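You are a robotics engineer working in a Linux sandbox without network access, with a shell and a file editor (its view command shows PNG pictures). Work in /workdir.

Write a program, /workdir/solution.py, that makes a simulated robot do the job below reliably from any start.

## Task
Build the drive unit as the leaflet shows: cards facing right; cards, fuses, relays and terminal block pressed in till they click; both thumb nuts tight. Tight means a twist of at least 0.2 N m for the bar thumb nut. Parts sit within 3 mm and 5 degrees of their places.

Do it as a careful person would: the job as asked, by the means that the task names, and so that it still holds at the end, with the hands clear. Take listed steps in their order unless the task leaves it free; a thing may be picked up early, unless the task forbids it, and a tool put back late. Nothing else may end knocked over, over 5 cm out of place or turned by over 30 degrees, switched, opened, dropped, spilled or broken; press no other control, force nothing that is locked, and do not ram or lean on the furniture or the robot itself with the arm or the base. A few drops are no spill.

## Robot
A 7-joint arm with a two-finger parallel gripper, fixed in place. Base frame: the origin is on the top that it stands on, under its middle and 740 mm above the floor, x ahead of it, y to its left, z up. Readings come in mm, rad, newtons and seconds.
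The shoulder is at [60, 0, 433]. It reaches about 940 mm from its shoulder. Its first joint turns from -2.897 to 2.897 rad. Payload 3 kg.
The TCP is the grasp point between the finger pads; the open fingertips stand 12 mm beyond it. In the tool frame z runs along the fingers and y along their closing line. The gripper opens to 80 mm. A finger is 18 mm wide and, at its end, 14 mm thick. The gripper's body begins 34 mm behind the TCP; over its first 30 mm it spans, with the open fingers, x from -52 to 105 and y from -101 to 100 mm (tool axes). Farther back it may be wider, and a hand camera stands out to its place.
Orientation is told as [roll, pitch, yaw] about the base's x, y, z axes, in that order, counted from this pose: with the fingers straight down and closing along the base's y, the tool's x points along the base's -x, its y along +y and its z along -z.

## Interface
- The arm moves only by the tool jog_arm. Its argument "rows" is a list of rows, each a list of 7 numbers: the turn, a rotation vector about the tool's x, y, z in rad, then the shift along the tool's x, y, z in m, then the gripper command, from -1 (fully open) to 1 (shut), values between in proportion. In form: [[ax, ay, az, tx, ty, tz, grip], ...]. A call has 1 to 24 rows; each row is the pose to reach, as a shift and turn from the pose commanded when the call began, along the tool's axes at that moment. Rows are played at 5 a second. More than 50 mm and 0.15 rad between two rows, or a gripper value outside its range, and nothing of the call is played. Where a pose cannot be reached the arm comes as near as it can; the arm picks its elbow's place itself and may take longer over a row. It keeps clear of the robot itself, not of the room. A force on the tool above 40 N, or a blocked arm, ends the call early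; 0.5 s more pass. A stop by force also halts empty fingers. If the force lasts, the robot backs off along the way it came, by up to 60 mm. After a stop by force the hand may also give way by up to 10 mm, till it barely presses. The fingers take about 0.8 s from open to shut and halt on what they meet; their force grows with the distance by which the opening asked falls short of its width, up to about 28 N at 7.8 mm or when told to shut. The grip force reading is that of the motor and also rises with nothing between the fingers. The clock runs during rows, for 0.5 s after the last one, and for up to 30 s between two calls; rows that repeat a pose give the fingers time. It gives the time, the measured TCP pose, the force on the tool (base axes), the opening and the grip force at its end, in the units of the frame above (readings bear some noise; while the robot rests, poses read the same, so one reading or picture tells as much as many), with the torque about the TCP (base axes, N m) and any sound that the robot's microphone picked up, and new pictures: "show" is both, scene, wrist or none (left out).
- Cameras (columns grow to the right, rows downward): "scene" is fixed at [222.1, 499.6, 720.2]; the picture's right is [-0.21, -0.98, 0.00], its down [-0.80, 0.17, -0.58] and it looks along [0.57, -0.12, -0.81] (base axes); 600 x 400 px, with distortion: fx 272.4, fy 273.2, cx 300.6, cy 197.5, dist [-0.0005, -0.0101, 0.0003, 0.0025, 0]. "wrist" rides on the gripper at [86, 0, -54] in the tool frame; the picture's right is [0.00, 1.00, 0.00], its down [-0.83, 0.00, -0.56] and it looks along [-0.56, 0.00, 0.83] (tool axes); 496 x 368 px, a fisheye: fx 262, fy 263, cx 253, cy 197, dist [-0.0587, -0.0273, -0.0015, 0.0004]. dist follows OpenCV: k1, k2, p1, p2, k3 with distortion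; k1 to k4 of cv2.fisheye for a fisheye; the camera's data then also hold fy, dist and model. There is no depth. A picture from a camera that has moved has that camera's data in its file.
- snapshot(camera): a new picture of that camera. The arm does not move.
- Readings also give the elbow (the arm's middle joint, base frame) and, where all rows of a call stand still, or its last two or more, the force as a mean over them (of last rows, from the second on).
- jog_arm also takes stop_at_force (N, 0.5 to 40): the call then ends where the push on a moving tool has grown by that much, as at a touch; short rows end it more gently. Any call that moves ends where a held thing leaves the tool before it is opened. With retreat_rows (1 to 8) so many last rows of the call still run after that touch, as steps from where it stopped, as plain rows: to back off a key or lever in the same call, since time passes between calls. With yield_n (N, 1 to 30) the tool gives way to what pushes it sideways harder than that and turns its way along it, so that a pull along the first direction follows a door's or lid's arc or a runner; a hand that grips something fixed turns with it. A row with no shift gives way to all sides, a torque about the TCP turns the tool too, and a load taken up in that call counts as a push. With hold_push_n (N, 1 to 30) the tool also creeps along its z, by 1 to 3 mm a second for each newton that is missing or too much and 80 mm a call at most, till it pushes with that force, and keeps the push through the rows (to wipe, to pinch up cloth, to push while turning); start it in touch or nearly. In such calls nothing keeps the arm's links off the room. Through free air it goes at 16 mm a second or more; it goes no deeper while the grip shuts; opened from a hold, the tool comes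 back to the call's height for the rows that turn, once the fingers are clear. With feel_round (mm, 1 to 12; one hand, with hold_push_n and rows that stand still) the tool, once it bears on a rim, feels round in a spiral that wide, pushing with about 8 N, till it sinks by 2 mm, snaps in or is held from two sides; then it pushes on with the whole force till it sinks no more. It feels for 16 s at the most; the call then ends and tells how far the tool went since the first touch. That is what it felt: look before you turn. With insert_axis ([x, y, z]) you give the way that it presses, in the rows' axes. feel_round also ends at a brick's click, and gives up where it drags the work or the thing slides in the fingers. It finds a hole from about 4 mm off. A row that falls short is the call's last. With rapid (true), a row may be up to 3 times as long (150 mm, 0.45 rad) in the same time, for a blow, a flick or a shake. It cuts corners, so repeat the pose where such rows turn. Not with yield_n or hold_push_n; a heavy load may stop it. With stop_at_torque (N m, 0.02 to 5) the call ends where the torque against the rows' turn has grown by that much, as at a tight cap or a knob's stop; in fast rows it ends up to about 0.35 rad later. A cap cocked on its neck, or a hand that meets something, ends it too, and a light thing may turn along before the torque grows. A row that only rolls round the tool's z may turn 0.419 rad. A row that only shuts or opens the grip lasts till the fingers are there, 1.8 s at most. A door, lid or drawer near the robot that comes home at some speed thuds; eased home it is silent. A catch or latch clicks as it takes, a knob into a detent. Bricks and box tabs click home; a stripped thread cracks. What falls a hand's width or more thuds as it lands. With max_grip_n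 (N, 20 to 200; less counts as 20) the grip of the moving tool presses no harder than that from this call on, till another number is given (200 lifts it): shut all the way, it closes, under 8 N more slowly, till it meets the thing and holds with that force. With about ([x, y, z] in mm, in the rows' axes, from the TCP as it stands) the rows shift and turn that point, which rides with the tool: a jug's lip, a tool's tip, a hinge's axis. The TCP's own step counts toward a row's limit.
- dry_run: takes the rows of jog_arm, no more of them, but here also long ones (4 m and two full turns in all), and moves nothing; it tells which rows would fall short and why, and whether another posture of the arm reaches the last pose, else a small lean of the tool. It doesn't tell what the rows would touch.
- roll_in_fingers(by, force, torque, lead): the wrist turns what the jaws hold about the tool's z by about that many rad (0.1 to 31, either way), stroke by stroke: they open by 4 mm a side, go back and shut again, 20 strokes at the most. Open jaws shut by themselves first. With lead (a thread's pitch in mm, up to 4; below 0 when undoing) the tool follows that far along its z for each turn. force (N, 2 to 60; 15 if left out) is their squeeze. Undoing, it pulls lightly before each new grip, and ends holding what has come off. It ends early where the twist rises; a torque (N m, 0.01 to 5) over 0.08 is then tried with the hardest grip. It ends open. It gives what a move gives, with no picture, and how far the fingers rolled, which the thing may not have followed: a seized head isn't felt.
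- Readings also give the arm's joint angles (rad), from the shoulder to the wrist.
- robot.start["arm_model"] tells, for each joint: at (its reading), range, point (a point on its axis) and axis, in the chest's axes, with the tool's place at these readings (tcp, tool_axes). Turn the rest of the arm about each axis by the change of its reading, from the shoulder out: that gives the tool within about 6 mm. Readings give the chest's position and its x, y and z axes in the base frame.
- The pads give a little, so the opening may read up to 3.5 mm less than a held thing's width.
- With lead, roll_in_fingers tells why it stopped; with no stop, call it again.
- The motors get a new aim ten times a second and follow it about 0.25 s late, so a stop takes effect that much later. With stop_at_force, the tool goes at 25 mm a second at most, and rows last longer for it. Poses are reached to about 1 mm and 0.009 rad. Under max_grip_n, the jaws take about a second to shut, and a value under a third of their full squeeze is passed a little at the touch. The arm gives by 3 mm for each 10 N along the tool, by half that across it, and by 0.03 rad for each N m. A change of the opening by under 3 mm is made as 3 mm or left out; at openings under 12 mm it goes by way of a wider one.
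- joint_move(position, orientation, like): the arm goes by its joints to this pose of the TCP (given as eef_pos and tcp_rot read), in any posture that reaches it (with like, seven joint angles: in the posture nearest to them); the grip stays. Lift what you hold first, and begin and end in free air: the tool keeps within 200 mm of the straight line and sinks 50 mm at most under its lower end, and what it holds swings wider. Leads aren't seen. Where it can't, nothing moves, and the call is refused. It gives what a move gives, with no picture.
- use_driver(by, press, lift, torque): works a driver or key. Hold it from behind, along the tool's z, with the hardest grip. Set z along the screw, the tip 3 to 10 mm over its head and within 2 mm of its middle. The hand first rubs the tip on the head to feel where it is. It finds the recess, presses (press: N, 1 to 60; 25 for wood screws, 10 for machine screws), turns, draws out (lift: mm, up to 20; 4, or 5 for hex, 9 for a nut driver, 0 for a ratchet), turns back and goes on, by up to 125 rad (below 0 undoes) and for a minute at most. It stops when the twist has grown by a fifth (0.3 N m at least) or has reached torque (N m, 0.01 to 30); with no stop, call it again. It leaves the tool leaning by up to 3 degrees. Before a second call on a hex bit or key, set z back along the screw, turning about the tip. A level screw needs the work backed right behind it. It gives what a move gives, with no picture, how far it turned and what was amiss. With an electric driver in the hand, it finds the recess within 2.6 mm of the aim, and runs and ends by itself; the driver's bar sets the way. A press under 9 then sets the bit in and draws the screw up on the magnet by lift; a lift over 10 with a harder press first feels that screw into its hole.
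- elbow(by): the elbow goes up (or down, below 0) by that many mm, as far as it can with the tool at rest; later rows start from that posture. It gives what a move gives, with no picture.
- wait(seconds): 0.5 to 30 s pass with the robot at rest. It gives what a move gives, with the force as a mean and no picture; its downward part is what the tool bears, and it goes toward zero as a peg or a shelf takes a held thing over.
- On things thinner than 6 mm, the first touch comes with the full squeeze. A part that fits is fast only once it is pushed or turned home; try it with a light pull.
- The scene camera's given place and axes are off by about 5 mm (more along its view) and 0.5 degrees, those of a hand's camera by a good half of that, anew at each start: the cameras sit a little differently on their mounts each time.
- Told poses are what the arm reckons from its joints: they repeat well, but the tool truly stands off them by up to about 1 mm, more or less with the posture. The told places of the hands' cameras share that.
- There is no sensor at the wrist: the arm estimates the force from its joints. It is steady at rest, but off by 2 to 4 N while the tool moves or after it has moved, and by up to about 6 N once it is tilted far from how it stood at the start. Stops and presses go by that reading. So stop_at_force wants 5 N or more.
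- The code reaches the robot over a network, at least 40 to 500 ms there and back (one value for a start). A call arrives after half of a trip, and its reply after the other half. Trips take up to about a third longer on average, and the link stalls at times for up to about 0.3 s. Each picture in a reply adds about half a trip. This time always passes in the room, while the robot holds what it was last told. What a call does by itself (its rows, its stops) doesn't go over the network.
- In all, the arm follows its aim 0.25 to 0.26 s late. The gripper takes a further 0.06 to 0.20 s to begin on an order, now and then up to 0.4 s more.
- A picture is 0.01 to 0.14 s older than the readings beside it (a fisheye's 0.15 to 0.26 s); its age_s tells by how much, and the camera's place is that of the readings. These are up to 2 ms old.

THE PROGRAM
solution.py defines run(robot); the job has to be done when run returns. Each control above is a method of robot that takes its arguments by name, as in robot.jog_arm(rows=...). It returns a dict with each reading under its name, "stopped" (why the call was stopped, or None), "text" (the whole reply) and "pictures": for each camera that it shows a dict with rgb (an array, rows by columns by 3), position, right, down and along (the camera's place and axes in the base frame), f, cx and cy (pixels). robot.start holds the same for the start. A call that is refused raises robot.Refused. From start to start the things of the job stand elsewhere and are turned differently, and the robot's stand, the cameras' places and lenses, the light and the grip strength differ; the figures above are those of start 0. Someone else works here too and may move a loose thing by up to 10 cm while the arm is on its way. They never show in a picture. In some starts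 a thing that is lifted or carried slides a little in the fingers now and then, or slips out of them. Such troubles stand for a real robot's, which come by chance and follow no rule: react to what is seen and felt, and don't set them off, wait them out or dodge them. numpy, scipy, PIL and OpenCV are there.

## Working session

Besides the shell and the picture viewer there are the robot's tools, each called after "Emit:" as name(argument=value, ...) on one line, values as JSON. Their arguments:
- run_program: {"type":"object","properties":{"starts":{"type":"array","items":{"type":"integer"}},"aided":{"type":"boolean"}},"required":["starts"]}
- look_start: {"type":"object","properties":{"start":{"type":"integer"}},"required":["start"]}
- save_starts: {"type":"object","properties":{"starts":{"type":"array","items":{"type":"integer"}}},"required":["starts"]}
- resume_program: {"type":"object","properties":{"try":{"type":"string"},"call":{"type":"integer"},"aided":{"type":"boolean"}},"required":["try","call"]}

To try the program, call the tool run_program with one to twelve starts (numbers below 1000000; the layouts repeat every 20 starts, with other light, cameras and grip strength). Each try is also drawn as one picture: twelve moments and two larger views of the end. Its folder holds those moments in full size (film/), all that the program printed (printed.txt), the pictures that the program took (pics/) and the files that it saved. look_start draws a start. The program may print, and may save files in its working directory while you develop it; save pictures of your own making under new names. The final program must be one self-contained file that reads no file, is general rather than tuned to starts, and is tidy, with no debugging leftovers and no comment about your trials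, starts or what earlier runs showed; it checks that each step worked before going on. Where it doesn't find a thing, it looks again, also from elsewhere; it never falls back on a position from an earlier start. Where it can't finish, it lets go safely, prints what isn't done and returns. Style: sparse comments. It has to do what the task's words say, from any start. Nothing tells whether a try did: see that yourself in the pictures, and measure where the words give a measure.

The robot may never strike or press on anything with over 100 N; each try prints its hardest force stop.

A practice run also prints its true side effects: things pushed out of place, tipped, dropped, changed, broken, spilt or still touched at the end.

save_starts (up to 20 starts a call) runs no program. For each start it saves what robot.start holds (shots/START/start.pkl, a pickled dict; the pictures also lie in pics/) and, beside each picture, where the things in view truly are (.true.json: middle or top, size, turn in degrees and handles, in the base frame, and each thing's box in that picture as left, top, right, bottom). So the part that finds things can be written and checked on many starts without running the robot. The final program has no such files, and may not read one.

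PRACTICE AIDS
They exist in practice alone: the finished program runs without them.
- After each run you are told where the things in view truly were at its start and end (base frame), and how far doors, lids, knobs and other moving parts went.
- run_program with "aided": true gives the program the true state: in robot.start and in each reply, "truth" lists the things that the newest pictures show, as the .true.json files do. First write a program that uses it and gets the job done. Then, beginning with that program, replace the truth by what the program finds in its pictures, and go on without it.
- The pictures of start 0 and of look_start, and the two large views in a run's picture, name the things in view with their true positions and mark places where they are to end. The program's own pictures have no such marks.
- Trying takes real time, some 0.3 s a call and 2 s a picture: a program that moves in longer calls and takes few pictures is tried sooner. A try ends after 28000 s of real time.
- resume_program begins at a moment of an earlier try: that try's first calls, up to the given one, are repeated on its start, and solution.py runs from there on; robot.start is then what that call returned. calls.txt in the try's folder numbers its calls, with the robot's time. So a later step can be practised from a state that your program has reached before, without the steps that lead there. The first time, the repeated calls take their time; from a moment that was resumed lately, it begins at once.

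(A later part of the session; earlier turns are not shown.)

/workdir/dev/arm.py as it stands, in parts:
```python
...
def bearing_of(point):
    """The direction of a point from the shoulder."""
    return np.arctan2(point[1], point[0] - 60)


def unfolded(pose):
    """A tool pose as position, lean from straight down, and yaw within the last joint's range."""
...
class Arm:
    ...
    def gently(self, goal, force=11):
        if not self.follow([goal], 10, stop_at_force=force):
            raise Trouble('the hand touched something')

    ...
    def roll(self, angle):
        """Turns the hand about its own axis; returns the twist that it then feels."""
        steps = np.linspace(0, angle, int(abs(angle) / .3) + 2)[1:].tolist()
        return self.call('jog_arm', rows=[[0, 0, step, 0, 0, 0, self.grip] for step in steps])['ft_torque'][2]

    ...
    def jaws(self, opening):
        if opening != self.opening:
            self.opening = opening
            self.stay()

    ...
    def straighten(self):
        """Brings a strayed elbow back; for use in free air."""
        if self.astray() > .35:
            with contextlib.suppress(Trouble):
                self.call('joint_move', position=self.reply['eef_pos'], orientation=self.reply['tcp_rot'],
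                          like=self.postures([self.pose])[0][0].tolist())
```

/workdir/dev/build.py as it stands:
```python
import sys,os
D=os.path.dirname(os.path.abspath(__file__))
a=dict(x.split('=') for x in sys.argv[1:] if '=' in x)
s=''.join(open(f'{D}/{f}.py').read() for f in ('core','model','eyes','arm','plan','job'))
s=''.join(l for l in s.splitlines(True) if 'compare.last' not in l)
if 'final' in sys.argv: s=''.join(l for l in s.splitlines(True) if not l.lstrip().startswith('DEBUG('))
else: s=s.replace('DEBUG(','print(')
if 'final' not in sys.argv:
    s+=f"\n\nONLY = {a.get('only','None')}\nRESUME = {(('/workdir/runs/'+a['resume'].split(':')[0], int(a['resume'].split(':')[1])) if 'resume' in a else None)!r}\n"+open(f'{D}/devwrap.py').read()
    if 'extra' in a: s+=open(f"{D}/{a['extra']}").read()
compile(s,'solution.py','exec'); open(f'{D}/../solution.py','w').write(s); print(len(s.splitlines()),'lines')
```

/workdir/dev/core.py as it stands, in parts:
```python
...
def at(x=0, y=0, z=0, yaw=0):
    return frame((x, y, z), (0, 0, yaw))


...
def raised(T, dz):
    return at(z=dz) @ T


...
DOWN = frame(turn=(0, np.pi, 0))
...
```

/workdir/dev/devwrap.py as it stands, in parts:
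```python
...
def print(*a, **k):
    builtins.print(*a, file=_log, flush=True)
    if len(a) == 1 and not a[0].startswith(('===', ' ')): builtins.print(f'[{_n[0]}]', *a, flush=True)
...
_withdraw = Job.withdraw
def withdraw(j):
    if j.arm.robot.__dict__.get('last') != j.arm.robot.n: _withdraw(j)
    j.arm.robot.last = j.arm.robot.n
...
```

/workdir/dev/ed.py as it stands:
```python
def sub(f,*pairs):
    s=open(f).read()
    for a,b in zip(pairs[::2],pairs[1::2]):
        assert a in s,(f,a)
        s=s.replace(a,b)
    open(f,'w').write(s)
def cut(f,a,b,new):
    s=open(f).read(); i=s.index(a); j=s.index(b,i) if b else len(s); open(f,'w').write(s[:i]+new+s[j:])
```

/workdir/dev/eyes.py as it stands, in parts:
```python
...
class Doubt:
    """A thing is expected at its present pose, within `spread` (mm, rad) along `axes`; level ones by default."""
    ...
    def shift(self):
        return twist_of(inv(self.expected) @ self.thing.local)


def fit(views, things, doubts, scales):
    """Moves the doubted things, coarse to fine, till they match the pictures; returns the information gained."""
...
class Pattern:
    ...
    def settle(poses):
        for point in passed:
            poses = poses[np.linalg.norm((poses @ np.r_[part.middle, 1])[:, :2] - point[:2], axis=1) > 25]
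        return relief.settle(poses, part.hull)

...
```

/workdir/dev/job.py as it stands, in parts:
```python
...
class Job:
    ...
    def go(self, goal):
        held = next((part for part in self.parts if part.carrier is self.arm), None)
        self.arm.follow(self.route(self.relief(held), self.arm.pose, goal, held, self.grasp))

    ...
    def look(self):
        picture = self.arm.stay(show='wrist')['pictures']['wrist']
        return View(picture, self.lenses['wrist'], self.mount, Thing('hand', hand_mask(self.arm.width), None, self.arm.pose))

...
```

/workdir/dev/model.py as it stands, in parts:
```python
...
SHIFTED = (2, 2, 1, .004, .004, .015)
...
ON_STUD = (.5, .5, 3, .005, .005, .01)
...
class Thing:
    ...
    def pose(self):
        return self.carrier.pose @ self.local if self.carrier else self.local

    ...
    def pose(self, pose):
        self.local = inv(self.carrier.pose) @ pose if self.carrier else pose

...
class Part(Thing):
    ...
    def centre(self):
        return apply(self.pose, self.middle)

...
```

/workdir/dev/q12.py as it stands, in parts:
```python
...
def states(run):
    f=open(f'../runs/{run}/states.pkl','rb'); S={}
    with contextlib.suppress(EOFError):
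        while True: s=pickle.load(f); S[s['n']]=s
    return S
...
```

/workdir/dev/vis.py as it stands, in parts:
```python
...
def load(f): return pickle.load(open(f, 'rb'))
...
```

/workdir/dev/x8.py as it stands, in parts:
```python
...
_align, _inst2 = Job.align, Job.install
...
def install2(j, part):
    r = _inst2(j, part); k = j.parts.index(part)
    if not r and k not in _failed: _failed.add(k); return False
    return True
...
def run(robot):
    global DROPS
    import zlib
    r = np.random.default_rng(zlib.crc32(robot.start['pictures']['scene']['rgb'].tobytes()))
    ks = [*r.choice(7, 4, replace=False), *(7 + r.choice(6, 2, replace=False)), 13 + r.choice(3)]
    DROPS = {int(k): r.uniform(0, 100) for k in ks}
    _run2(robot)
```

```bash
cd /workdir/dev; cat devwrap.py; grep -E "twist|roll_in|run_down" ../runs/036_start135/log.txt | cut -c1-250 | tail -50
```

```text
# ================================================================ DEV ONLY
import pickle, time as _time, os, sys, traceback
np.set_printoptions(suppress=True, precision=2, linewidth=250); _U = np.array([1, 1, 1, 1e3, 1e3, 1e3])
import builtins
_log = open('log.txt', 'w')
def print(*a, **k):
    builtins.print(*a, file=_log, flush=True)
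    if len(a) == 1 and not a[0].startswith(('===', ' ')): builtins.print(f'[{_n[0]}]', *a, flush=True)
_n = [0]
_skip = ('time', 'eef_pos', 'tcp_rot', 'ft_force', 'ft_torque', 'grip_width', 'finger_force', 'joint angles', 'elbow', 'chest position', 'chest axes', "joints allow a turn about the tool's z of", 'mean force')
class _Spy:
    def __init__(s, robot): s._r = robot; s.Refused = robot.Refused; s.start = robot.start; s.n = 0; s.job = None; s.t0 = _time.time(); s.log = open('states.pkl', 'wb')
    def __getattr__(s, name):
        def f(**kw):
            s.n += 1; _n[0] = s.n; t = _time.time()
            try: r = getattr(s._r, name)(**kw)
            except s.Refused as e: print(s.n, name, 'REFUSED', e); raise
            if name == 'dry_run': print(s.n, 'dry', r['text'][:200].replace('\n', '|'), f'{_time.time()-t:.1f}s'); return r
            j = s.job; K = inv(j.chassis.pose); who = [x.name for x in traceback.extract_stack()[:-1] if x.name in vars(Job)]
            extra = '|'.join(l for l in r['text'].split('\n') if l.split(':')[0] not in _skip and 'picture' not in l and 'stops so far' not in l)
            held = [p for p in j.parts if p.carrier is j.arm]; old = j.arm.reply; j.arm.reply = r
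            where = ('seat', (twist_of(inv(j.chassis.pose @ held[0].seat) @ held[0].pose) * _U).round(1)) if held else ('tcp', apply(K, r['eef_pos']).round(1))
            print(s.n, f"{r['time']:.0f}s", '.'.join(who[-2:]), name[:4] if name != 'jog_arm' else len(kw['rows']), *where, 'F', (K[:3, :3] @ r['ft_force']).round(1), 'w', r['grip_width'],
                  *(['q', np.round(r['joint angles'], 1)] if who and who[-1] in ('go', 'withdraw') else []), *(['T', np.round(r['ft_torque'], 2)] if 'tighten' in who else []), extra[:330], flush=True)
            T = [t for t in r.get('truth', []) if 'centre' in t]
            if who and who[-1] in ('tighten', 'run_down') and T: t = min(T, key=lambda t: np.linalg.norm(np.subtract(t['centre'], r['eef_pos']))); print('   nut', t['centre'], t['yaw'])
            if who and who[-1] in ('recover', 'look') and ('recover' in who or 'hunt' in who) and T: print('   truth', [(t['name'], t['centre'], t['yaw'], t.get('tilt')) for t in T if min(np.linalg.norm(apply(p.pose, p.hull.mean(0)) - t['centre']) for p in j.parts) > 12])
            j.arm.reply = old; pickle.dump(dict(_state(j), n=s.n), s.log); s.log.flush()
            return r
        return f
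def _all(j): return [j.board, j.chassis, *j.parts]
def _state(j): return dict(flags=[(p.lost, p.leaning, p.blocked) for p in j.parts], mount=j.mount, things=[('arm' if t.carrier is j.arm else _all(j).index(t.carrier) if t.carrier else None, t.local) for t in _all(j)], opening=j.arm.opening, grasp=j.grasp and (j.grasp.pose, j.grasp.width), doubt=j.grip_doubt and (_all(j).index(j.grip_doubt.thing), j.grip_doubt.expected, j.grip_doubt.information))
_likeness = Evidence.likeness
def likeness(*a):
    r = _likeness(*a)
    if sys._getframe(1).f_code.co_name == 'confirm': print('   colour', round(r, 2))
    return r
Evidence.likeness = likeness
_look, _fit, _support, _choose = Job.look, fit, support, Job.choose_grasp
def look(j):
    v = _look(j); s = j.arm.robot; r = j.arm.reply
    pickle.dump(dict(pic=r['pictures']['wrist'], r={k: x for k, x in r.items() if k != 'pictures'}, state=_state(j), who=[x.name for x in traceback.extract_stack() if x.name in vars(Job)]), open(f'v{s.n:04d}.pkl', 'wb')); return v
def fit(view, things, doubts, scales):
    t = _time.time(); H = _fit(view, things, doubts, scales)
    if len(view) > 1: return H
    print('   fit', *[f'{d.thing.name} {(d.shift * _U).round(1)}' for d in doubts], f'{_time.time()-t:.1f}s'); return H
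def support(view, others, thing, *a):
    r = _support(view, others, thing, *a); print('   like', thing.name, (r * 100).round().astype(int)); return r
def choose(j, part, *a, **k):
    g = _choose(j, part, *a, **k); print('   grasp', g and (Rotation.from_matrix((g.pose @ inv(DOWN))[:3, :3]).as_euler('ZXY', degrees=True).round(), g.pose[:3, 3].round(1), g.width)); return g
Job.look, Job.choose_grasp = look, choose
_init, _install, _find, _cal = Job.__init__, Job.install, Job.find_kit, Job.calibrate
def init(j, robot):
    _init(j, robot); robot.job = j
def find(j):
    if not RESUME: return _find(j)
    st = _resumed(); j.mount = st['mount']; j.arm.opening = st['opening']; j.arm.robot.n = st['n']
    for t, (c, l) in zip(_all(j), st['things']): t.carrier, t.local = (None if c is None else j.arm if c == 'arm' else _all(j)[c]), l
    for p, f in zip(j.parts, st.get('flags', ())): p.lost, p.leaning, p.blocked = f
    if st['grasp']:
        j.grasp = Grasp(*st['grasp']); j.grip_doubt = Doubt(_all(j)[st['doubt'][0]], np.ones(6)); j.grip_doubt.expected, j.grip_doubt.information = st['doubt'][1:]
    if 'experiment' in globals(): experiment(j); raise Trouble('experiment over')
def _resumed():
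    f = open(RESUME[0] + '/states.pkl', 'rb'); last = None
    with contextlib.suppress(EOFError):
        while True:
            st = pickle.load(f)
            if st['n'] > RESUME[1]: return dict(st, n=RESUME[1], opening=last["opening"])
            last = st
    return last
def cal(j):
    if not RESUME: _cal(j); print('MOUNT', twist_of(j.mount) * _U, 'board', twist_of(j.board.pose))
def install(j, part):
    k = j.parts.index(part); s = j.arm.robot
    if part.carrier is j.chassis and not (RESUME and 'again' in globals() and k == again) or ONLY and k not in ONLY: part.skipped = True; return True
    print(f'=== part {k} {part.name} call {s.n} real {_time.time()-s.t0:.0f}s cpu {_time.process_time():.0f}s')
    j.arm.robot.skip = False
    r = _install(j, part)
    if not r: print(f'FAILED {k}')
    return r
_withdraw = Job.withdraw
def withdraw(j):
    if j.arm.robot.__dict__.get('last') != j.arm.robot.n: _withdraw(j)
    j.arm.robot.last = j.arm.robot.n
Job.__init__, Job.install, Job.find_kit, Job.calibrate, Job.withdraw = init, install, find, cal, withdraw
_run = run
def run(robot):
    s = _Spy(robot)
    if RESUME: s.start = dict(pickle.load(open(RESUME[0] + '/start.pkl', 'rb')), **{k: v for k, v in robot.start.items() if k not in ('pictures', 'arm_model')}); s.last = RESUME[1]
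    pickle.dump(s.start, open('start.pkl', 'wb'))
    _run(s); print(f'END real {_time.time()-s.t0:.0f}s cpu {_time.process_time():.0f}s')
    sys.stdout.flush()
   twist 0.02 24.5
   twist -0.06 24.5
   twist 0.01 24.5
   twist 0.03 24.5
   twist 0.03 24.5
   twist -0.03 24.5
   twist 0.06 24.5
   twist -0.03 24.5
145 292s tighten.run_down roll tcp [-134.5   18.   117. ] F [-0.5  1.7 -1.3] w 38.8 T [-0.09  0.08  0.01] fingers rolled: 0.698|strokes: 1
146 296s tighten.run_down 16 tcp [-134.2   17.9  117.4] F [-1.   0.2 -0.4] w 38.8 T [ 0.05 -0.06 -0.11] 
147 305s tighten.run_down roll tcp [-133.   19.  117.] F [ 0.2  1.2 -0.9] w 39.0 T [ 0.07  0.02 -0.16] fingers rolled: 3.456|strokes: 2
148 308s tighten.run_down 13 tcp [-132.8   19.5  116.7] F [0.4 1.8 1. ] w 39.0 T [-0.12  0.04  0.04] 
149 338s tighten.run_down roll tcp [-133.1   18.2  116.3] F [1.6 0.6 0.2] w 38.8 T [0.03 0.16 0.02] fingers rolled: 3.648|strokes: 5
150 341s tighten.run_down 13 tcp [-132.7   18.7  116.7] F [0.1 1.3 0.1] w 38.8 T [-0.14  0.06 -0.01] 
151 354s tighten.run_down roll tcp [-133.    18.5  116.4] F [0.1 0.8 0.2] w 38.8 T [ 0.04  0.   -0.02] fingers rolled: 0.035|strokes: 2|stopped: the twist at the wrist rose to the torque asked for
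152 354s tighten.run_down 1 tcp [-133.5   18.5  138.5] F [-0.   1.3  0.8] w 38.8 T [ 0.01  0.05 -0.09] 
   twist 0.11 25.1
   twist 0.0 25.1
   twist -0.01 24.7
   twist 0.11 24.5
   twist 0.34 24.5
   twist 0.38 24.5
   twist 0.38 24.9
207 427s tighten.run_down roll tcp [ 58.2  18.9 122.6] F [-0.5  1.3 -1.1] w 39.1 T [-0.12 -0.12  0.04] fingers rolled: 2.304|strokes: 2
208 430s tighten.run_down 15 tcp [ 58.3  18.5 123.4] F [ 1.2 -0.4  0.2] w 39.1 T [0.1  0.16 0.  ] 
209 439s tighten.run_down roll tcp [ 58.1  19.  122.7] F [-0.6  0.4 -0.1] w 39.3 T [-0.02 -0.13  0.05] fingers rolled: 4.032|strokes: 2
210 443s tighten.run_down 14 tcp [ 58.   19.3 122.7] F [ 0.8  2.  -1. ] w 39.3 T [-0.09  0.14 -0.01] 
211 452s tighten.run_down roll tcp [ 58.3  18.5 122.1] F [-0.5  2.  -0.4] w 39.3 T [-0.14 -0.06  0.04] fingers rolled: 4.067|strokes: 2
212 455s tighten.run_down 14 tcp [ 58.5  18.9 122. ] F [1.1 0.5 0.3] w 39.3 T [0.1  0.04 0.03] 
213 464s tighten.run_down roll tcp [ 58.2  18.8 121.4] F [ 0.1  1.8 -0.1] w 38.8 T [-0.13  0.08 -0.1 ] fingers rolled: 4.049|strokes: 2
214 468s tighten.run_down 14 tcp [ 57.8  18.7 121.2] F [-1.4  1.7  0.3] w 38.8 T [-0.17 -0.2  -0.01] 
215 477s tighten.run_down roll tcp [ 58.2  18.5 120.6] F [-0.8  1.1  0.6] w 39.1 T [-0.03 -0.16  0.04] fingers rolled: 4.049|strokes: 2
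216 481s tighten.run_down 14 tcp [ 58.2  19.  120.5] F [0.6 0.1 0.4] w 39.1 T [0.08 0.12 0.13] 
217 490s tighten.run_down roll tcp [ 58.3  18.4 119.7] F [ 0.8  1.6 -1.1] w 39.3 T [-0.06 -0.03  0.  ] fingers rolled: 4.049|strokes: 2
218 494s tighten.run_down 14 tcp [ 58.   18.1 120.1] F [ 0.1  1.1 -0.4] w 39.3 T [-0.07 -0.04 -0.02] 
219 503s tighten.run_down roll tcp [ 57.4  18.5 119.5] F [-0.8  1.7 -1.1] w 39.7 T [-0.18 -0.01 -0.01] fingers rolled: 4.049|strokes: 2
220 506s tighten.run_down 14 tcp [ 57.3  18.7 119.5] F [ 0.2 -0.1  0.3] w 39.7 T [ 0.06  0.12 -0.06] 
221 516s tighten.run_down roll tcp [ 58.1  17.8 119. ] F [-1.4  1.9 -0.9] w 39.0 T [-0.19 -0.18  0.  ] fingers rolled: 4.049|strokes: 2
222 519s tighten.run_down 14 tcp [ 58.8  17.2 118.6] F [-1.2  2.7  0.2] w 39.0 T [-0.32 -0.06 -0.04] 
223 528s tighten.run_down roll tcp [ 58.2  19.1 118.7] F [-0.9  2.6  1.2] w 39.3 T [-0.13 -0.26 -0.06] fingers rolled: 4.049|strokes: 2
224 532s tighten.run_down 14 tcp [ 58.7  19.4 119.1] F [0.6 2.3 0.1] w 39.3 T [-0.13  0.07  0.07] 
225 552s tighten.run_down roll tcp [ 57.8  18.6 118.3] F [0.6 1.5 0.5] w 39.1 T [-0.06  0.13  0.02] fingers rolled: 4.032|strokes: 3
226 554s tighten.run_down 12 tcp [ 57.6  18.4 118.1] F [0.4 1.6 0.7] w 39.1 T [-0.16  0.09  0.01] 
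227 584s tighten.run_down roll tcp [ 57.7  18.7 117.3] F [-0.5  2.8  0.6] w 39.0 T [-0.2   0.08  0.02] fingers rolled: 4.136|strokes: 5
228 587s tighten.run_down 11 tcp [ 57.4  18.8 117.5] F [0.3 2.3 0.3] w 39.0 T [-0.16  0.05 -0.04] 
229 605s tighten.run_down roll tcp [ 58.7  18.2 117.4] F [0.9 1.8 0.4] w 39.1 T [-0.09  0.1   0.09] fingers rolled: 2.635|strokes: 3
230 606s tighten.run_down 1 tcp [ 58.7  17.7 139.6] F [ 0.7  2.2 -1.5] w 39.1 T [-0.09  0.11  0.03] 
   twist 0.41 24.5
   twist 0.36 24.7
   twist 0.24 25.1
```

```bash
cd /workdir/dev; python3 - <<'E'
from ed import *
sub('devwrap.py','def withdraw(j):','def withdraw(j, *a):',"!= j.arm.robot.n: _withdraw(j)","!= j.arm.robot.n or a: _withdraw(j, *a)")
E
python3 build.py "only=[13,14,15]"; ls /workdir/dev/*.md /workdir/*.md /workdir/dev/notes* 2>/dev/null; grep -l "   nut " ../runs/*/log.txt | tr '\n' ' '
```

```text
1837 lines
../runs/019_start1/log.txt ../runs/019_start11/log.txt ../runs/019_start12/log.txt ../runs/019_start14/log.txt ../runs/019_start17/log.txt ../runs/019_start5/log.txt ../runs/019_start6/log.txt ../runs/019_start7/log.txt ../runs/019_start9/log.txt ../runs/020_start0/log.txt ../runs/020_start13/log.txt ../runs/020_start18/log.txt ../runs/020_start19/log.txt ../runs/020_start8/log.txt ../runs/020_start9/log.txt ../runs/021_start12/log.txt ../runs/021_start2/log.txt ../runs/021_start3/log.txt ../runs/021_start5/log.txt ../runs/022_start21/log.txt ../runs/022_start22/log.txt ../runs/022_start23/log.txt ../runs/022_start25/log.txt ../runs/022_start28/log.txt ../runs/022_start32/log.txt ../runs/022_start34/log.txt ../runs/023_start40/log.txt ../runs/023_start42/log.txt ../runs/023_start45/log.txt ../runs/025_start104/log.txt ../runs/026_start60/log.txt ../runs/026_start62/log.txt ../runs/026_start65/log.txt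 ../runs/026_start67/log.txt ../runs/026_start74/log.txt ../runs/028_start111/log.txt ../runs/028_start113/log.txt ../runs/028_start114/log.txt ../runs/029_start111/log.txt ../runs/029_start114/log.txt ../runs/029_start116/log.txt ../runs/033_start41/log.txt ../runs/033_start43/log.txt ../runs/033_start44/log.txt ../runs/033_start46/log.txt ../runs/033_start47/log.txt ../runs/033_start50/log.txt ../runs/033_start52/log.txt ../runs/033_start55/log.txt 
```

Emit:
run_program(starts=[133], aided=true)

```text
start 133: the program ran to its end; ended at 601 s after 217 calls; force stops 0; side effects: none; picture: runs/037_start133/film.png
truly, at the start (base frame, mm): smoothing capacitor middle [571.0, 433.0, 32.0], turned 45.0 degrees; cooling fan middle [624.0, 486.0, 33.0], turned 45.0 degrees; card clamp bar middle [576.0, 139.0, 20.0], turned 45.0 degrees; cartridge fuse middle [705.0, 292.0, 21.0], turned 45.0 degrees; cartridge fuse middle [751.0, 338.0, 21.0], turned 45.0 degrees; brake relay middle [659.0, 331.0, 26.0], turned 45.0 degrees; brake relay middle [701.0, 373.0, 26.0], turned 45.0 degrees; terminal block middle [627.0, 391.0, 20.0], turned 45.0 degrees; processor card middle [225.0, 45.0, 44.0], turned 45.0 degrees; axis driver card middle [264.0, 84.0, 44.0], turned 45.0 degrees; axis driver card middle [301.0, 121.0, 44.0], turned 45.0 degrees; axis driver card middle [308.0, -34.0, 44.0], turned 45.0 degrees; axis driver card middle [345.0, 3.0, 44.0], turned 45.0 degrees; axis driver card middle [382.0, 40.0, 44.0], turned 45.0 degrees; bar thumb nut middle [744.0, 416.0, 16.0], turned 45.0 degrees; bar thumb nut middle [698.0, 462.0, 16.0], turned 45.0 degrees
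truly, at the end (base frame, mm): smoothing capacitor middle [571.0, 433.0, 32.0], turned 45.0 degrees; cooling fan middle [624.0, 486.0, 33.0], turned 45.0 degrees; card clamp bar middle [448.0, 211.0, 96.0], turned 45.0 degrees; cartridge fuse middle [705.0, 292.0, 21.0], turned 45.0 degrees; cartridge fuse middle [751.0, 338.0, 21.0], turned 45.0 degrees; brake relay middle [659.0, 331.0, 26.0], turned 45.0 degrees; brake relay middle [701.0, 373.0, 26.0], turned 45.0 degrees; terminal block middle [627.0, 391.0, 20.0], turned 45.0 degrees; processor card middle [225.0, 45.0, 44.0], turned 45.0 degrees; axis driver card middle [264.0, 84.0, 44.0], turned 45.0 degrees; axis driver card middle [301.0, 121.0, 44.0], turned 45.0 degrees; axis driver card middle [308.0, -34.0, 44.0], turned 45.0 degrees; axis driver card middle [345.0, 3.0, 44.0], turned 45.0 degrees; axis driver card middle [382.0, 40.0, 44.0], turned 45.0 degrees; bar thumb nut middle [381.0, 144.0, 108.0], turned 5.0 degrees; bar thumb nut middle [516.0, 279.0, 108.0], turned 22.0 degrees
[217] The drive unit is built.
[217] END real 767s cpu 31s
```

```bash
cd /workdir; awk '/tighten/||/twist/||/ nut \[/' runs/037_start133/log.txt | grep -v "fit \|like" | sed -E 's/F \[[^]]*\]//; s/tcp \[[^]]*\]//; s/q \[[^]]*\]//' | tr -s ' ' | uniq | awk '/^ nut/{printf " ->%s", $0; next}{printf "\n%s", substr($0,1,150)}' | grep -v "run_down 1[0-9] " | tail -75; python3 - <<'E'
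import pickle
s=pickle.load(open('/workdir/runs/037_start133/start.pkl','rb')); print([t for t in s['truth'] if 'nut' in t['name']][:1])
E
```

```text
 twist 0.27 25.0
122 352s tighten.run_down roll w 39.0 T [-0.18 0.18 0.07] fingers rolled: 0.855|strokes: 2|stopped: the twist at the wrist rose to the torque asked fo -> nut [381.0, 144.0, 108.0] 6.0
123 353s tighten.run_down 1 w 39.0 T [-0.35 0.02 0.11]  -> nut [381.0, 144.0, 108.0] 6.0
124 355s advance.tighten 5 w 39.0 T [-0.07 -0.04 0. ]  -> nut [381.0, 144.0, 108.0] 6.0
125 356s advance.tighten 1 w 39.0 T [-0.19 -0.03 -0.11]  -> nut [381.0, 144.0, 108.0] 6.0
126 357s advance.tighten 1 w 39.0 T [-0.04 0.05 -0.07]  -> nut [381.0, 144.0, 108.0] 6.0
127 358s advance.tighten 1 w 39.0 T [-0.18 0.04 -0.02]  -> nut [381.0, 144.0, 108.0] 6.0
128 359s advance.tighten 1 w 39.0 T [-0.08 0.01 -0.04]  -> nut [381.0, 144.0, 108.0] 6.0
130 363s advance.tighten 3 w 39.0 T [-0.28 -0.13 0.16]  -> nut [381.0, 144.0, 108.0] 6.0
131 364s advance.tighten 1 w 25.0 T [-0.08 0.03 0.07]  -> nut [381.0, 144.0, 108.0] 6.0
132 366s tighten.wring 1 w 25.0 T [-0.2 0.03 0.13] 
 twist 0.13 25.0
133 367s tighten.wring 1 w 25.3 T [-0.12 -0.24 0.04] 
 twist 0.04 25.3
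134 368s tighten.wring 1 w 25.0 T [-0.09 -0.05 0.06] 
 twist 0.06 25.0
135 369s tighten.wring 1 w 25.0 T [-0.03 -0.26 0.07] 
 twist 0.07 25.0
136 370s tighten.wring 1 w 24.6 T [-0.13 -0.2 0.06] 
 twist 0.06 24.6
137 371s tighten.wring 1 w 24.6 T [-0.15 -0.26 0.14] 
 twist 0.14 24.6
138 372s tighten.wring 1 w 24.6 T [-0.22 -0.19 0.28] 
 twist 0.28 24.6
139 373s tighten.wring 1 w 25.0 T [-0.18 0.05 0.19] 
 twist 0.19 25.0
140 375s tighten.let_go 1 w 30.1 T [-0.28 0.01 -0.08] 
141 377s tighten.let_go 3 w 30.1 T [-0.23 0.05 -0.04] 
167 424s advance.tighten 1 w 38.1 T [-0.18 -0.23 -0.24]  -> nut [516.0, 279.0, 114.0] 45.0
168 426s tighten.go 6 w 38.1 T [-0.16 0.09 0. ] 
169 427s advance.tighten 4 w 38.1 T [-0.13 -0.34 -0.04]  -> nut [516.0, 279.0, 114.0] 45.0
170 428s advance.tighten 1 w 38.1 T [-0.05 -0.12 -0.09]  -> nut [516.0, 279.0, 114.0] 45.0
171 430s advance.tighten 1 w 38.1 T [-0.12 -0.26 -0.2 ]  -> nut [516.0, 279.0, 114.0] 45.0
172 431s advance.tighten 1 w 38.1 T [-0.05 -0.19 0.01]  -> nut [516.0, 279.0, 114.0] 45.0
173 432s advance.tighten 1 w 38.1 T [-0.11 -0.22 0.1 ]  -> nut [516.0, 279.0, 114.0] 45.0
175 435s advance.tighten 1 w 38.1 T [-0.17 -0.25 0.07]  -> nut [516.0, 279.0, 114.0] 45.0
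176 437s advance.tighten 3 w 38.1 T [-0.42 0.05 0.12]  -> nut [516.0, 279.0, 114.0] 45.0
177 438s advance.tighten 1 w 38.1 T [-0.37 0.06 0.14]  -> nut [516.0, 279.0, 114.0] 45.0
178 440s advance.tighten 1 w 25.0 T [-0.44 0.16 0.07]  -> nut [516.0, 279.0, 114.0] 45.0
179 447s tighten.run_down roll w 39.0 T [-0.2 -0.23 0.07] fingers rolled: 2.269|strokes: 2 -> nut [516.0, 279.0, 114.0] -87.0
181 461s tighten.run_down roll w 38.7 T [-0.27 -0.11 -0.04] fingers rolled: 4.084|strokes: 2 -> nut [516.0, 279.0, 113.0] 40.0
183 474s tighten.run_down roll w 38.7 T [-0.12 -0.12 0.08] fingers rolled: 4.136|strokes: 2 -> nut [516.0, 279.0, 112.0] 163.0
185 487s tighten.run_down roll w 38.7 T [-0.21 -0.18 0.15] fingers rolled: 4.136|strokes: 2 -> nut [516.0, 279.0, 112.0] -75.0
187 501s tighten.run_down roll w 39.0 T [-0.24 -0.02 0.08] fingers rolled: 4.119|strokes: 2 -> nut [516.0, 279.0, 111.0] 47.0
189 514s tighten.run_down roll w 39.0 T [-0.01 -0.01 -0.04] fingers rolled: 4.136|strokes: 2 -> nut [516.0, 279.0, 110.0] 170.0
191 527s tighten.run_down roll w 39.0 T [-0.28 0.02 0.17] fingers rolled: 4.136|strokes: 2 -> nut [516.0, 279.0, 110.0] -67.0
193 540s tighten.run_down roll w 39.4 T [-0.12 0.02 0.05] fingers rolled: 4.119|strokes: 2 -> nut [516.0, 279.0, 109.0] 57.0
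195 554s tighten.run_down roll w 39.4 T [-0.07 0.03 0.07] fingers rolled: 4.119|strokes: 2 -> nut [516.0, 279.0, 108.0] -179.0
197 574s tighten.run_down roll w 39.7 T [-0.17 -0.03 -0.07] fingers rolled: 2.862|strokes: 3|stopped: the twist at the wrist rose to the torque asked  -> nut [516.0, 279.0, 108.0] 24.0
198 575s tighten.run_down 1 w 39.7 T [-0.26 -0.09 0.1 ]  -> nut [516.0, 279.0, 108.0] 24.0
199 576s advance.tighten 1 w 39.7 T [-0.14 -0.09 0.18]  -> nut [516.0, 279.0, 108.0] 24.0
200 577s advance.tighten 1 w 39.7 T [-0.26 -0.03 -0.08]  -> nut [516.0, 279.0, 108.0] 24.0
201 578s advance.tighten 1 w 39.7 T [-0.24 -0.01 -0.21]  -> nut [516.0, 279.0, 108.0] 24.0
202 580s advance.tighten 1 w 39.7 T [-0.02 0.03 -0.07]  -> nut [516.0, 279.0, 108.0] 24.0
203 581s advance.tighten 1 w 39.7 T [-0.13 -0.05 -0.02]  -> nut [516.0, 279.0, 108.0] 24.0
205 585s advance.tighten 3 w 39.7 T [-0.25 -0.1 0.08]  -> nut [516.0, 279.0, 108.0] 24.0
206 586s advance.tighten 1 w 25.0 T [-0.36 -0.08 0.01]  -> nut [516.0, 279.0, 108.0] 24.0
207 587s tighten.wring 1 w 25.0 T [-0.41 -0.11 0.09] 
 twist 0.09 25.0
208 588s tighten.wring 1 w 25.3 T [-0.23 -0.03 0.14] 
 twist 0.14 25.3
209 590s tighten.wring 1 w 25.0 T [-0.24 0.07 0.11] 
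 twist 0.11 25.0
210 591s tighten.wring 1 w 25.0 T [-0.25 0.01 -0.03] 
 twist -0.03 25.0
211 592s tighten.wring 1 w 24.6 T [-0.1 0.01 -0.11] 
 twist -0.11 24.6
212 593s tighten.wring 1 w 24.6 T [-0.2 0.08 0.28] 
 twist 0.28 24.6
213 594s tighten.wring 1 w 24.6 T [-0.12 -0.06 0.3 ] 
 twist 0.3 24.6
214 595s tighten.wring 1 w 25.0 T [-0.24 0.03 0.3 ] 
 twist 0.3 25.0
215 597s tighten.let_go 1 w 29.8 T [-0.3 0. -0.03] 
216 599s tighten.let_go 3 w 29.8 T [-0.17 -0.15 0. ] 
[{'name': 'bar thumb nut', 'centre': [744.0, 416.0, 16.0], 'size': [26.0, 26.0, 16.0], 'yaw': 45.0, 'tilt': 0, 'foot_top_z': [8.0, 24.0]}]
```

```bash
cd /workdir/dev; cat > x9.py <<'E'

# at the end of a try: wring both nuts on for 60 degrees, then back, noting the true angle
def _resumed():
    f = open('/workdir/runs/037_start133/states.pkl', 'rb')
    with contextlib.suppress(EOFError):
        while True: st = pickle.load(f)
    return dict(st, n=RESUME[1], opening=30)
def experiment(j):
    arm = j.arm
    for p in j.parts: p.carrier, p.local = j.chassis, p.seat
    def yaw():
        T = [t for t in arm.reply.get('truth', []) if 'nut' in t['name']]
        return T and min(T, key=lambda t: np.linalg.norm(np.subtract(t['centre'], arm.reply['eef_pos'])))['yaw']
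    for nut in j.parts[-2:]:
        arm.jaws(38)
        j.go(at(*nut.centre[:2], nut.centre[2] + 35, bearing_of(nut.centre)) @ DOWN)
        arm.straighten()
        arm.roll(-1 - arm.wrist)
        print('IDLE', [round(arm.roll(.07), 2) for _ in range(6)])
        fit([j.look()], j.things, [Doubt(j.chassis, SHIFTED), Doubt(nut, ON_STUD)], (4, 2, 1))
        goal = at(*nut.pose[:3, 3], unfolded(arm.pose)[6]) @ at(z=18.5) @ DOWN
        arm.settle(raised(goal, 22), 1.8); arm.gently(goal); arm.settle(goal, .7); arm.jaws(0)
        print('ON', yaw(), ' '.join(f'{arm.roll(.07):.2f}/{arm.width}/{yaw():.0f}' for _ in range(24)))
        print('BACK', ' '.join(f'{arm.roll(-.07):.2f}/{arm.width}/{yaw():.0f}' for _ in range(22)))
        print('ON', ' '.join(f'{arm.roll(.07):.2f}/{arm.width}/{yaw():.0f}' for _ in range(28)))
        arm.jaws(38); arm.shift((0, 0, 30))
RESUME = ('/workdir/runs/037_start133', RESUME[1])
E
python3 build.py resume=035_start133:624 extra=x9.py
```

```text
1864 lines
```

Emit:
resume_program(try="035_start133", call=624, aided=true)

```text
start 133: the program ran to its end; ended at 1557 s after 177 calls; force stops 0; side effects: none; picture: runs/038_start133/film.png
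truly, at the start (base frame, mm): smoothing capacitor middle [571.0, 433.0, 32.0], turned 45.0 degrees; cooling fan middle [624.0, 486.0, 33.0], turned 45.0 degrees; card clamp bar middle [576.0, 139.0, 20.0], turned 45.0 degrees; cartridge fuse middle [705.0, 292.0, 21.0], turned 45.0 degrees; cartridge fuse middle [751.0, 338.0, 21.0], turned 45.0 degrees; brake relay middle [659.0, 331.0, 26.0], turned 45.0 degrees; brake relay middle [701.0, 373.0, 26.0], turned 45.0 degrees; terminal block middle [627.0, 391.0, 20.0], turned 45.0 degrees; processor card middle [225.0, 45.0, 44.0], turned 45.0 degrees; axis driver card middle [264.0, 84.0, 44.0], turned 45.0 degrees; axis driver card middle [301.0, 121.0, 44.0], turned 45.0 degrees; axis driver card middle [308.0, -34.0, 44.0], turned 45.0 degrees; axis driver card middle [345.0, 3.0, 44.0], turned 45.0 degrees; axis driver card middle [382.0, 40.0, 44.0], turned 45.0 degrees; bar thumb nut middle [744.0, 416.0, 16.0], turned 45.0 degrees; bar thumb nut middle [698.0, 462.0, 16.0], turned 45.0 degrees
truly, at the end (base frame, mm): smoothing capacitor middle [525.0, 321.0, 43.0], turned 45.0 degrees; cooling fan middle [558.0, 341.0, 44.0], turned 45.0 degrees; card clamp bar middle [449.0, 214.0, 96.0], turned 45.0 degrees; cartridge fuse middle [454.0, 114.0, 28.0], turned 45.0 degrees; brake relay middle [536.0, 196.0, 37.0], turned 45.0 degrees; brake relay middle [568.0, 228.0, 37.0], turned 45.0 degrees; terminal block middle [606.0, 266.0, 31.0], turned 45.0 degrees; processor card middle [401.0, 166.0, 55.0], turned 45.0 degrees; axis driver card middle [422.0, 187.0, 55.0], turned 45.0 degrees; axis driver card middle [461.0, 226.0, 55.0], turned 45.0 degrees; axis driver card middle [442.0, 206.0,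 55.0], turned 45.0 degrees; axis driver card middle [480.0, 245.0, 55.0], turned 45.0 degrees; axis driver card middle [499.0, 264.0, 55.0], turned 45.0 degrees; bar thumb nut middle [381.0, 146.0, 108.0], turned 28.0 degrees; bar thumb nut middle [516.0, 281.0, 108.0], turned 29.0 degrees; drive unit chassis middle [488.0, 228.0, 60.0], turned 45.0 degrees
[801] Stopped, as experiment over. Not fitted: fuse, fuse, relay, relay, terminal block, capacitor, fan, processor card, axis card, axis card, axis card, axis card, axis card, clamp bar, thumb nut, thumb nut.
[801] END real 448s cpu 4s
```

```bash
cd /workdir; grep -E "^(IDLE|ON|BACK)" runs/038_start133/log.txt
```

```text
IDLE [0.02, 0.07, 0.01, 0.08, 0.23, 0.17]
ON 30.0 0.29/25.3/30 0.35/25.3/30 0.18/25.0/30 0.11/25.0/30 0.32/24.6/30 0.43/24.6/30 0.47/25.0/29 0.27/25.0/29 0.21/25.3/29 0.16/25.3/29 0.16/25.0/29 0.11/25.0/29 0.29/24.6/28 0.41/24.6/28 0.26/25.0/28 0.36/25.0/28 0.32/25.3/28 0.25/25.3/27 0.17/25.0/27 0.06/25.0/27 0.28/24.6/27 0.42/24.6/27 0.31/25.0/27 0.19/25.3/27
BACK 0.00/25.0/27 0.07/24.6/27 -0.15/24.6/27 -0.23/24.6/27 -0.31/24.6/31 -0.42/24.6/35 -0.36/24.6/39 -0.31/24.6/43 -0.27/24.6/47 -0.17/24.6/52 -0.06/24.6/56 0.04/24.6/60 -0.01/24.6/64 0.01/24.6/68 -0.02/24.6/73 -0.16/24.6/77 -0.18/24.6/81 -0.06/24.6/85 0.07/24.6/90 -0.06/24.6/94 0.01/24.6/98 0.15/24.6/102
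ON 0.16/24.6/98 0.06/24.6/94 -0.05/24.6/90 0.03/24.6/87 0.10/24.6/82 0.06/24.6/78 0.02/24.6/75 -0.03/24.6/70 -0.04/24.6/67 0.01/24.6/63 0.07/24.6/59 -0.02/24.6/55 -0.06/24.6/51 0.07/24.6/48 0.19/24.6/44 0.21/24.6/40 0.24/24.6/37 0.20/24.6/34 0.46/24.6/31 0.26/25.0/29 0.28/25.0/29 0.23/25.3/29 0.21/25.3/29 0.09/25.0/29 -0.10/25.0/29 0.12/24.6/29 0.33/24.6/28 0.27/25.0/28
IDLE [-0.09, 0.01, 0.01, -0.16, -0.18, -0.08]
ON 31.0 0.18/25.3/31 0.02/25.3/31 0.02/25.3/31 -0.01/25.0/31 -0.07/24.6/31 0.06/24.6/31 0.28/25.0/30 0.20/25.0/30 0.35/25.3/30 0.42/25.3/30 0.16/25.0/30 0.04/25.0/30 0.15/24.6/30 0.31/24.6/29 0.45/25.0/29 0.26/25.0/29 0.07/25.3/29 0.05/25.3/29 0.04/25.0/29 0.08/25.0/29 0.31/24.6/28 0.50/24.6/28 0.21/25.0/28 0.24/25.3/28
BACK -0.20/25.0/28 -0.02/24.6/28 -0.17/24.6/28 -0.32/24.6/28 -0.39/25.0/29 -0.40/25.3/29 -0.24/25.3/29 -0.21/25.3/29 -0.04/25.0/30 -0.14/24.6/30 0.05/24.6/30 -0.32/24.6/31 -0.34/24.6/35 -0.22/24.6/40 -0.19/24.6/44 -0.18/24.6/48 -0.10/24.6/52 -0.10/24.6/56 -0.05/24.6/60 0.06/24.6/64 0.07/24.6/68 0.08/24.6/72
ON -0.05/24.6/69 0.05/24.6/65 0.04/24.6/61 0.10/24.6/57 -0.04/24.6/53 -0.07/24.6/49 0.10/24.6/46 0.08/24.6/43 0.15/24.6/40 0.18/24.6/37 0.39/24.6/34 0.47/25.0/32 0.24/25.0/31 0.20/25.3/31 0.15/25.3/31 0.11/25.0/31 0.02/25.0/31 -0.09/24.6/31 0.27/24.6/31 0.32/25.0/31 0.28/25.0/30 0.18/25.3/30 0.27/25.3/30 0.15/25.0/30 -0.10/25.0/30 0.03/24.6/30 0.38/24.6/30 0.38/25.0/29
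```

```bash
cd /workdir/runs; grep -H "slipped" 02[47]_*/printed.txt 030_*/printed.txt 035_*/printed.txt | cut -c1-90; grep -h -B0 "left the tool" 02[47]_*/log.txt 030_*/log.txt | cut -c1-110; cat 02[47]_*/printed.txt 030_*/printed.txt 035_*/printed.txt | sed -E 's/^\[[0-9]+\] //' | grep -v "END\|built" | sort | uniq -c | sort -rn | head -30
```

```text
024_start103/printed.txt:[481] thumb nut: it slipped out of the fingers
024_start103/printed.txt:[630] thumb nut: it slipped out of the fingers
024_start109/printed.txt:[619] thumb nut: it slipped out of the fingers
027_start111/printed.txt:[164] capacitor: it slipped out of the fingers
027_start113/printed.txt:[104] relay: it slipped out of the fingers
027_start113/printed.txt:[369] axis card: it slipped out of the fingers
027_start113/printed.txt:[534] thumb nut: it slipped out of the fingers
030_start122/printed.txt:[103] relay: it slipped out of the fingers
030_start122/printed.txt:[412] axis card: it slipped out of the fingers
030_start124/printed.txt:[24] fuse: it slipped out of the fingers
035_start132/printed.txt:axis card: it slipped out of the fingers
035_start137/printed.txt:axis card: it slipped out of the fingers
481 718s align.go 9 seat [329.  -17.8 -38.2   1.2   1.8  -1.3] F [-2.3  1.3 -0.8] w 0.0 q [ 0.6  0.9 -0.   1.8
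--
630 1061s align.go 19 seat [243.5   8.7 -30.1 -13.6  22.5 151.9] F [-1.3 -0.6 -0.2] w 0.0 q [ 0.6  1.2  0.1  1
--
619 986s fetch.pick 3 seat [249.2  -0.9 -71.8   3.5  -5.4  -1.4] F [-1.1 -0.8 -1.2] w 0.0 stopped in row 3: th
--
164 287s align.go 9 seat [ 44.7  19.4  52.8  -3.6 -12.1  -0.8] F [2.1 1.  1.8] w 0.0 q [ 0.4  0.7  0.2  2.  -0
--
104 201s align.go 12 seat [184.    8.3  50.8   4.6   1.8   1.4] F [0.6 0.8 1.7] w 0.0 q [ 0.3  1.1  0.3  1.3 -
--
369 596s align.go 12 seat [-188.4   40.6   15.1    2.1   43.9    1.4] F [ 0.1 -0.6  1.4] w 0.0 q [ 0.3  0.3  0
--
534 887s align.go 23 seat [449.  -65.3 -67.6  -1.5  -2.8   3.9] F [-1.3 -0.1  0.5] w 0.0 q [ 0.2  1.4  0.5  0.
--
103 198s align.go 12 seat [173.4   9.3  51.   -0.7   1.   -2.4] F [ 2.7  2.5 -0.4] w 0.0 q [ 0.4  1.   0.3  1.
--
412 663s fetch.pick 3 seat [-269.   -75.2   10.     0.8   45.4   -0.9] F [ 3.3  3.2 -0.6] w 13.7 stopped in ro
--
24 62s align.go 16 seat [174.5 -29.4  46.1  -3.7  -8.5  -2.4] F [-0.1 -1.  -2.3] w 0.0 q [ 0.7  0.8 -0.4  2.  
     25 thumb nut: it is not where it was
      9 fuse: it is not where it was
      4 thumb nut: it slipped out of the fingers
      4 axis card: it slipped out of the fingers
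      4 axis card: it did not go in
      3 terminal block: it did not go in
      2 relay: it slipped out of the fingers
      2 fuse: there is no way to take it
      2 FAILED 14
      2 FAILED 0
      1 thumb nut: there is no way to take it
      1 terminal block: it is not where it was
      1 relay: it is not where it was
      1 processor card: it did not go in
      1 fuse: it slipped out of the fingers
      1 fan: it does not sit in its place
      1 clamp bar: the hand met something
      1 clamp bar: it does not sit in its place
      1 capacitor: it slipped out of the fingers
      1 Stopped, as the kit was not found. Not fitted: fuse, fuse, relay, relay, terminal block, capacitor, fan, processor card, axis card, axis card, axis card, axis card, axis card, clamp bar, thumb nut, thumb nut.
      1 Stopped, as a part could not be fitted. Not fitted: thumb nut.
      1 Stopped, as a part could not be fitted. Not fitted: fuse, clamp bar, thumb nut, thumb nut.
      1 FAILED 15
```

View /workdir/runs/035_start132/film.png

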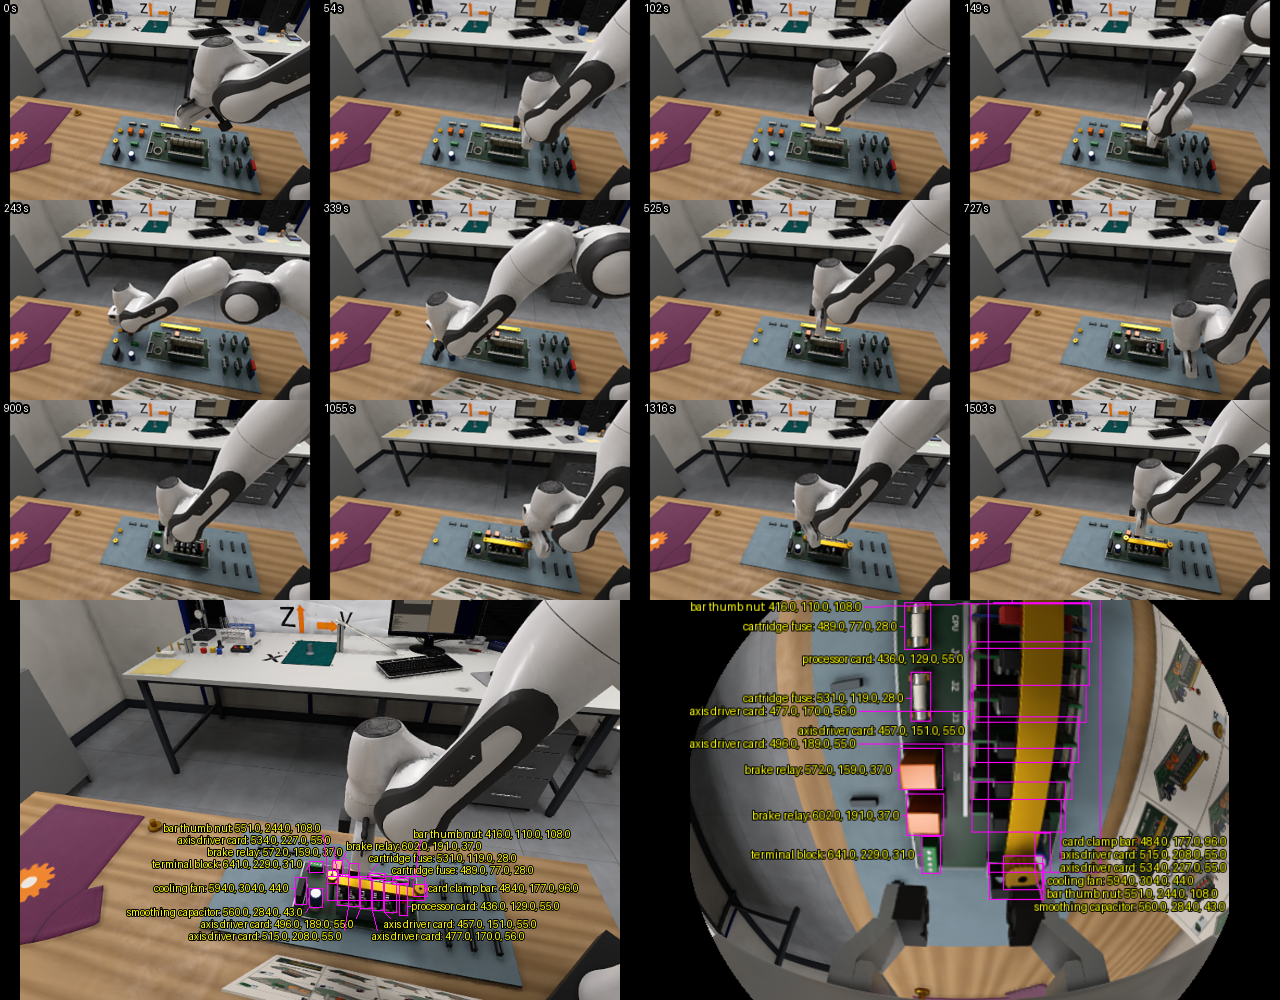

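```bash
cd /workdir/dev; python3 - <<'E'
s=open('x8.py').read()
s=s.replace("ks = [*r.choice(7, 4, replace=False), *(7 + r.choice(6, 2, replace=False)), 13 + r.choice(3)]","ks = [*r.choice([0, 1, 2, 3, 4, 5, 6, 13, 14], 2, replace=False), *(7 + r.choice(6, 2, replace=False))]")
s=s.replace("    r = _inst2(j, part); k = j.parts.index(part)\n","    k = j.parts.index(part)\n    if k > max(DROPS): return True\n    r = _inst2(j, part)\n")
open('x10.py','w').write(s)
E
python3 build.py extra=x10.py
```

```text
1871 lines
```

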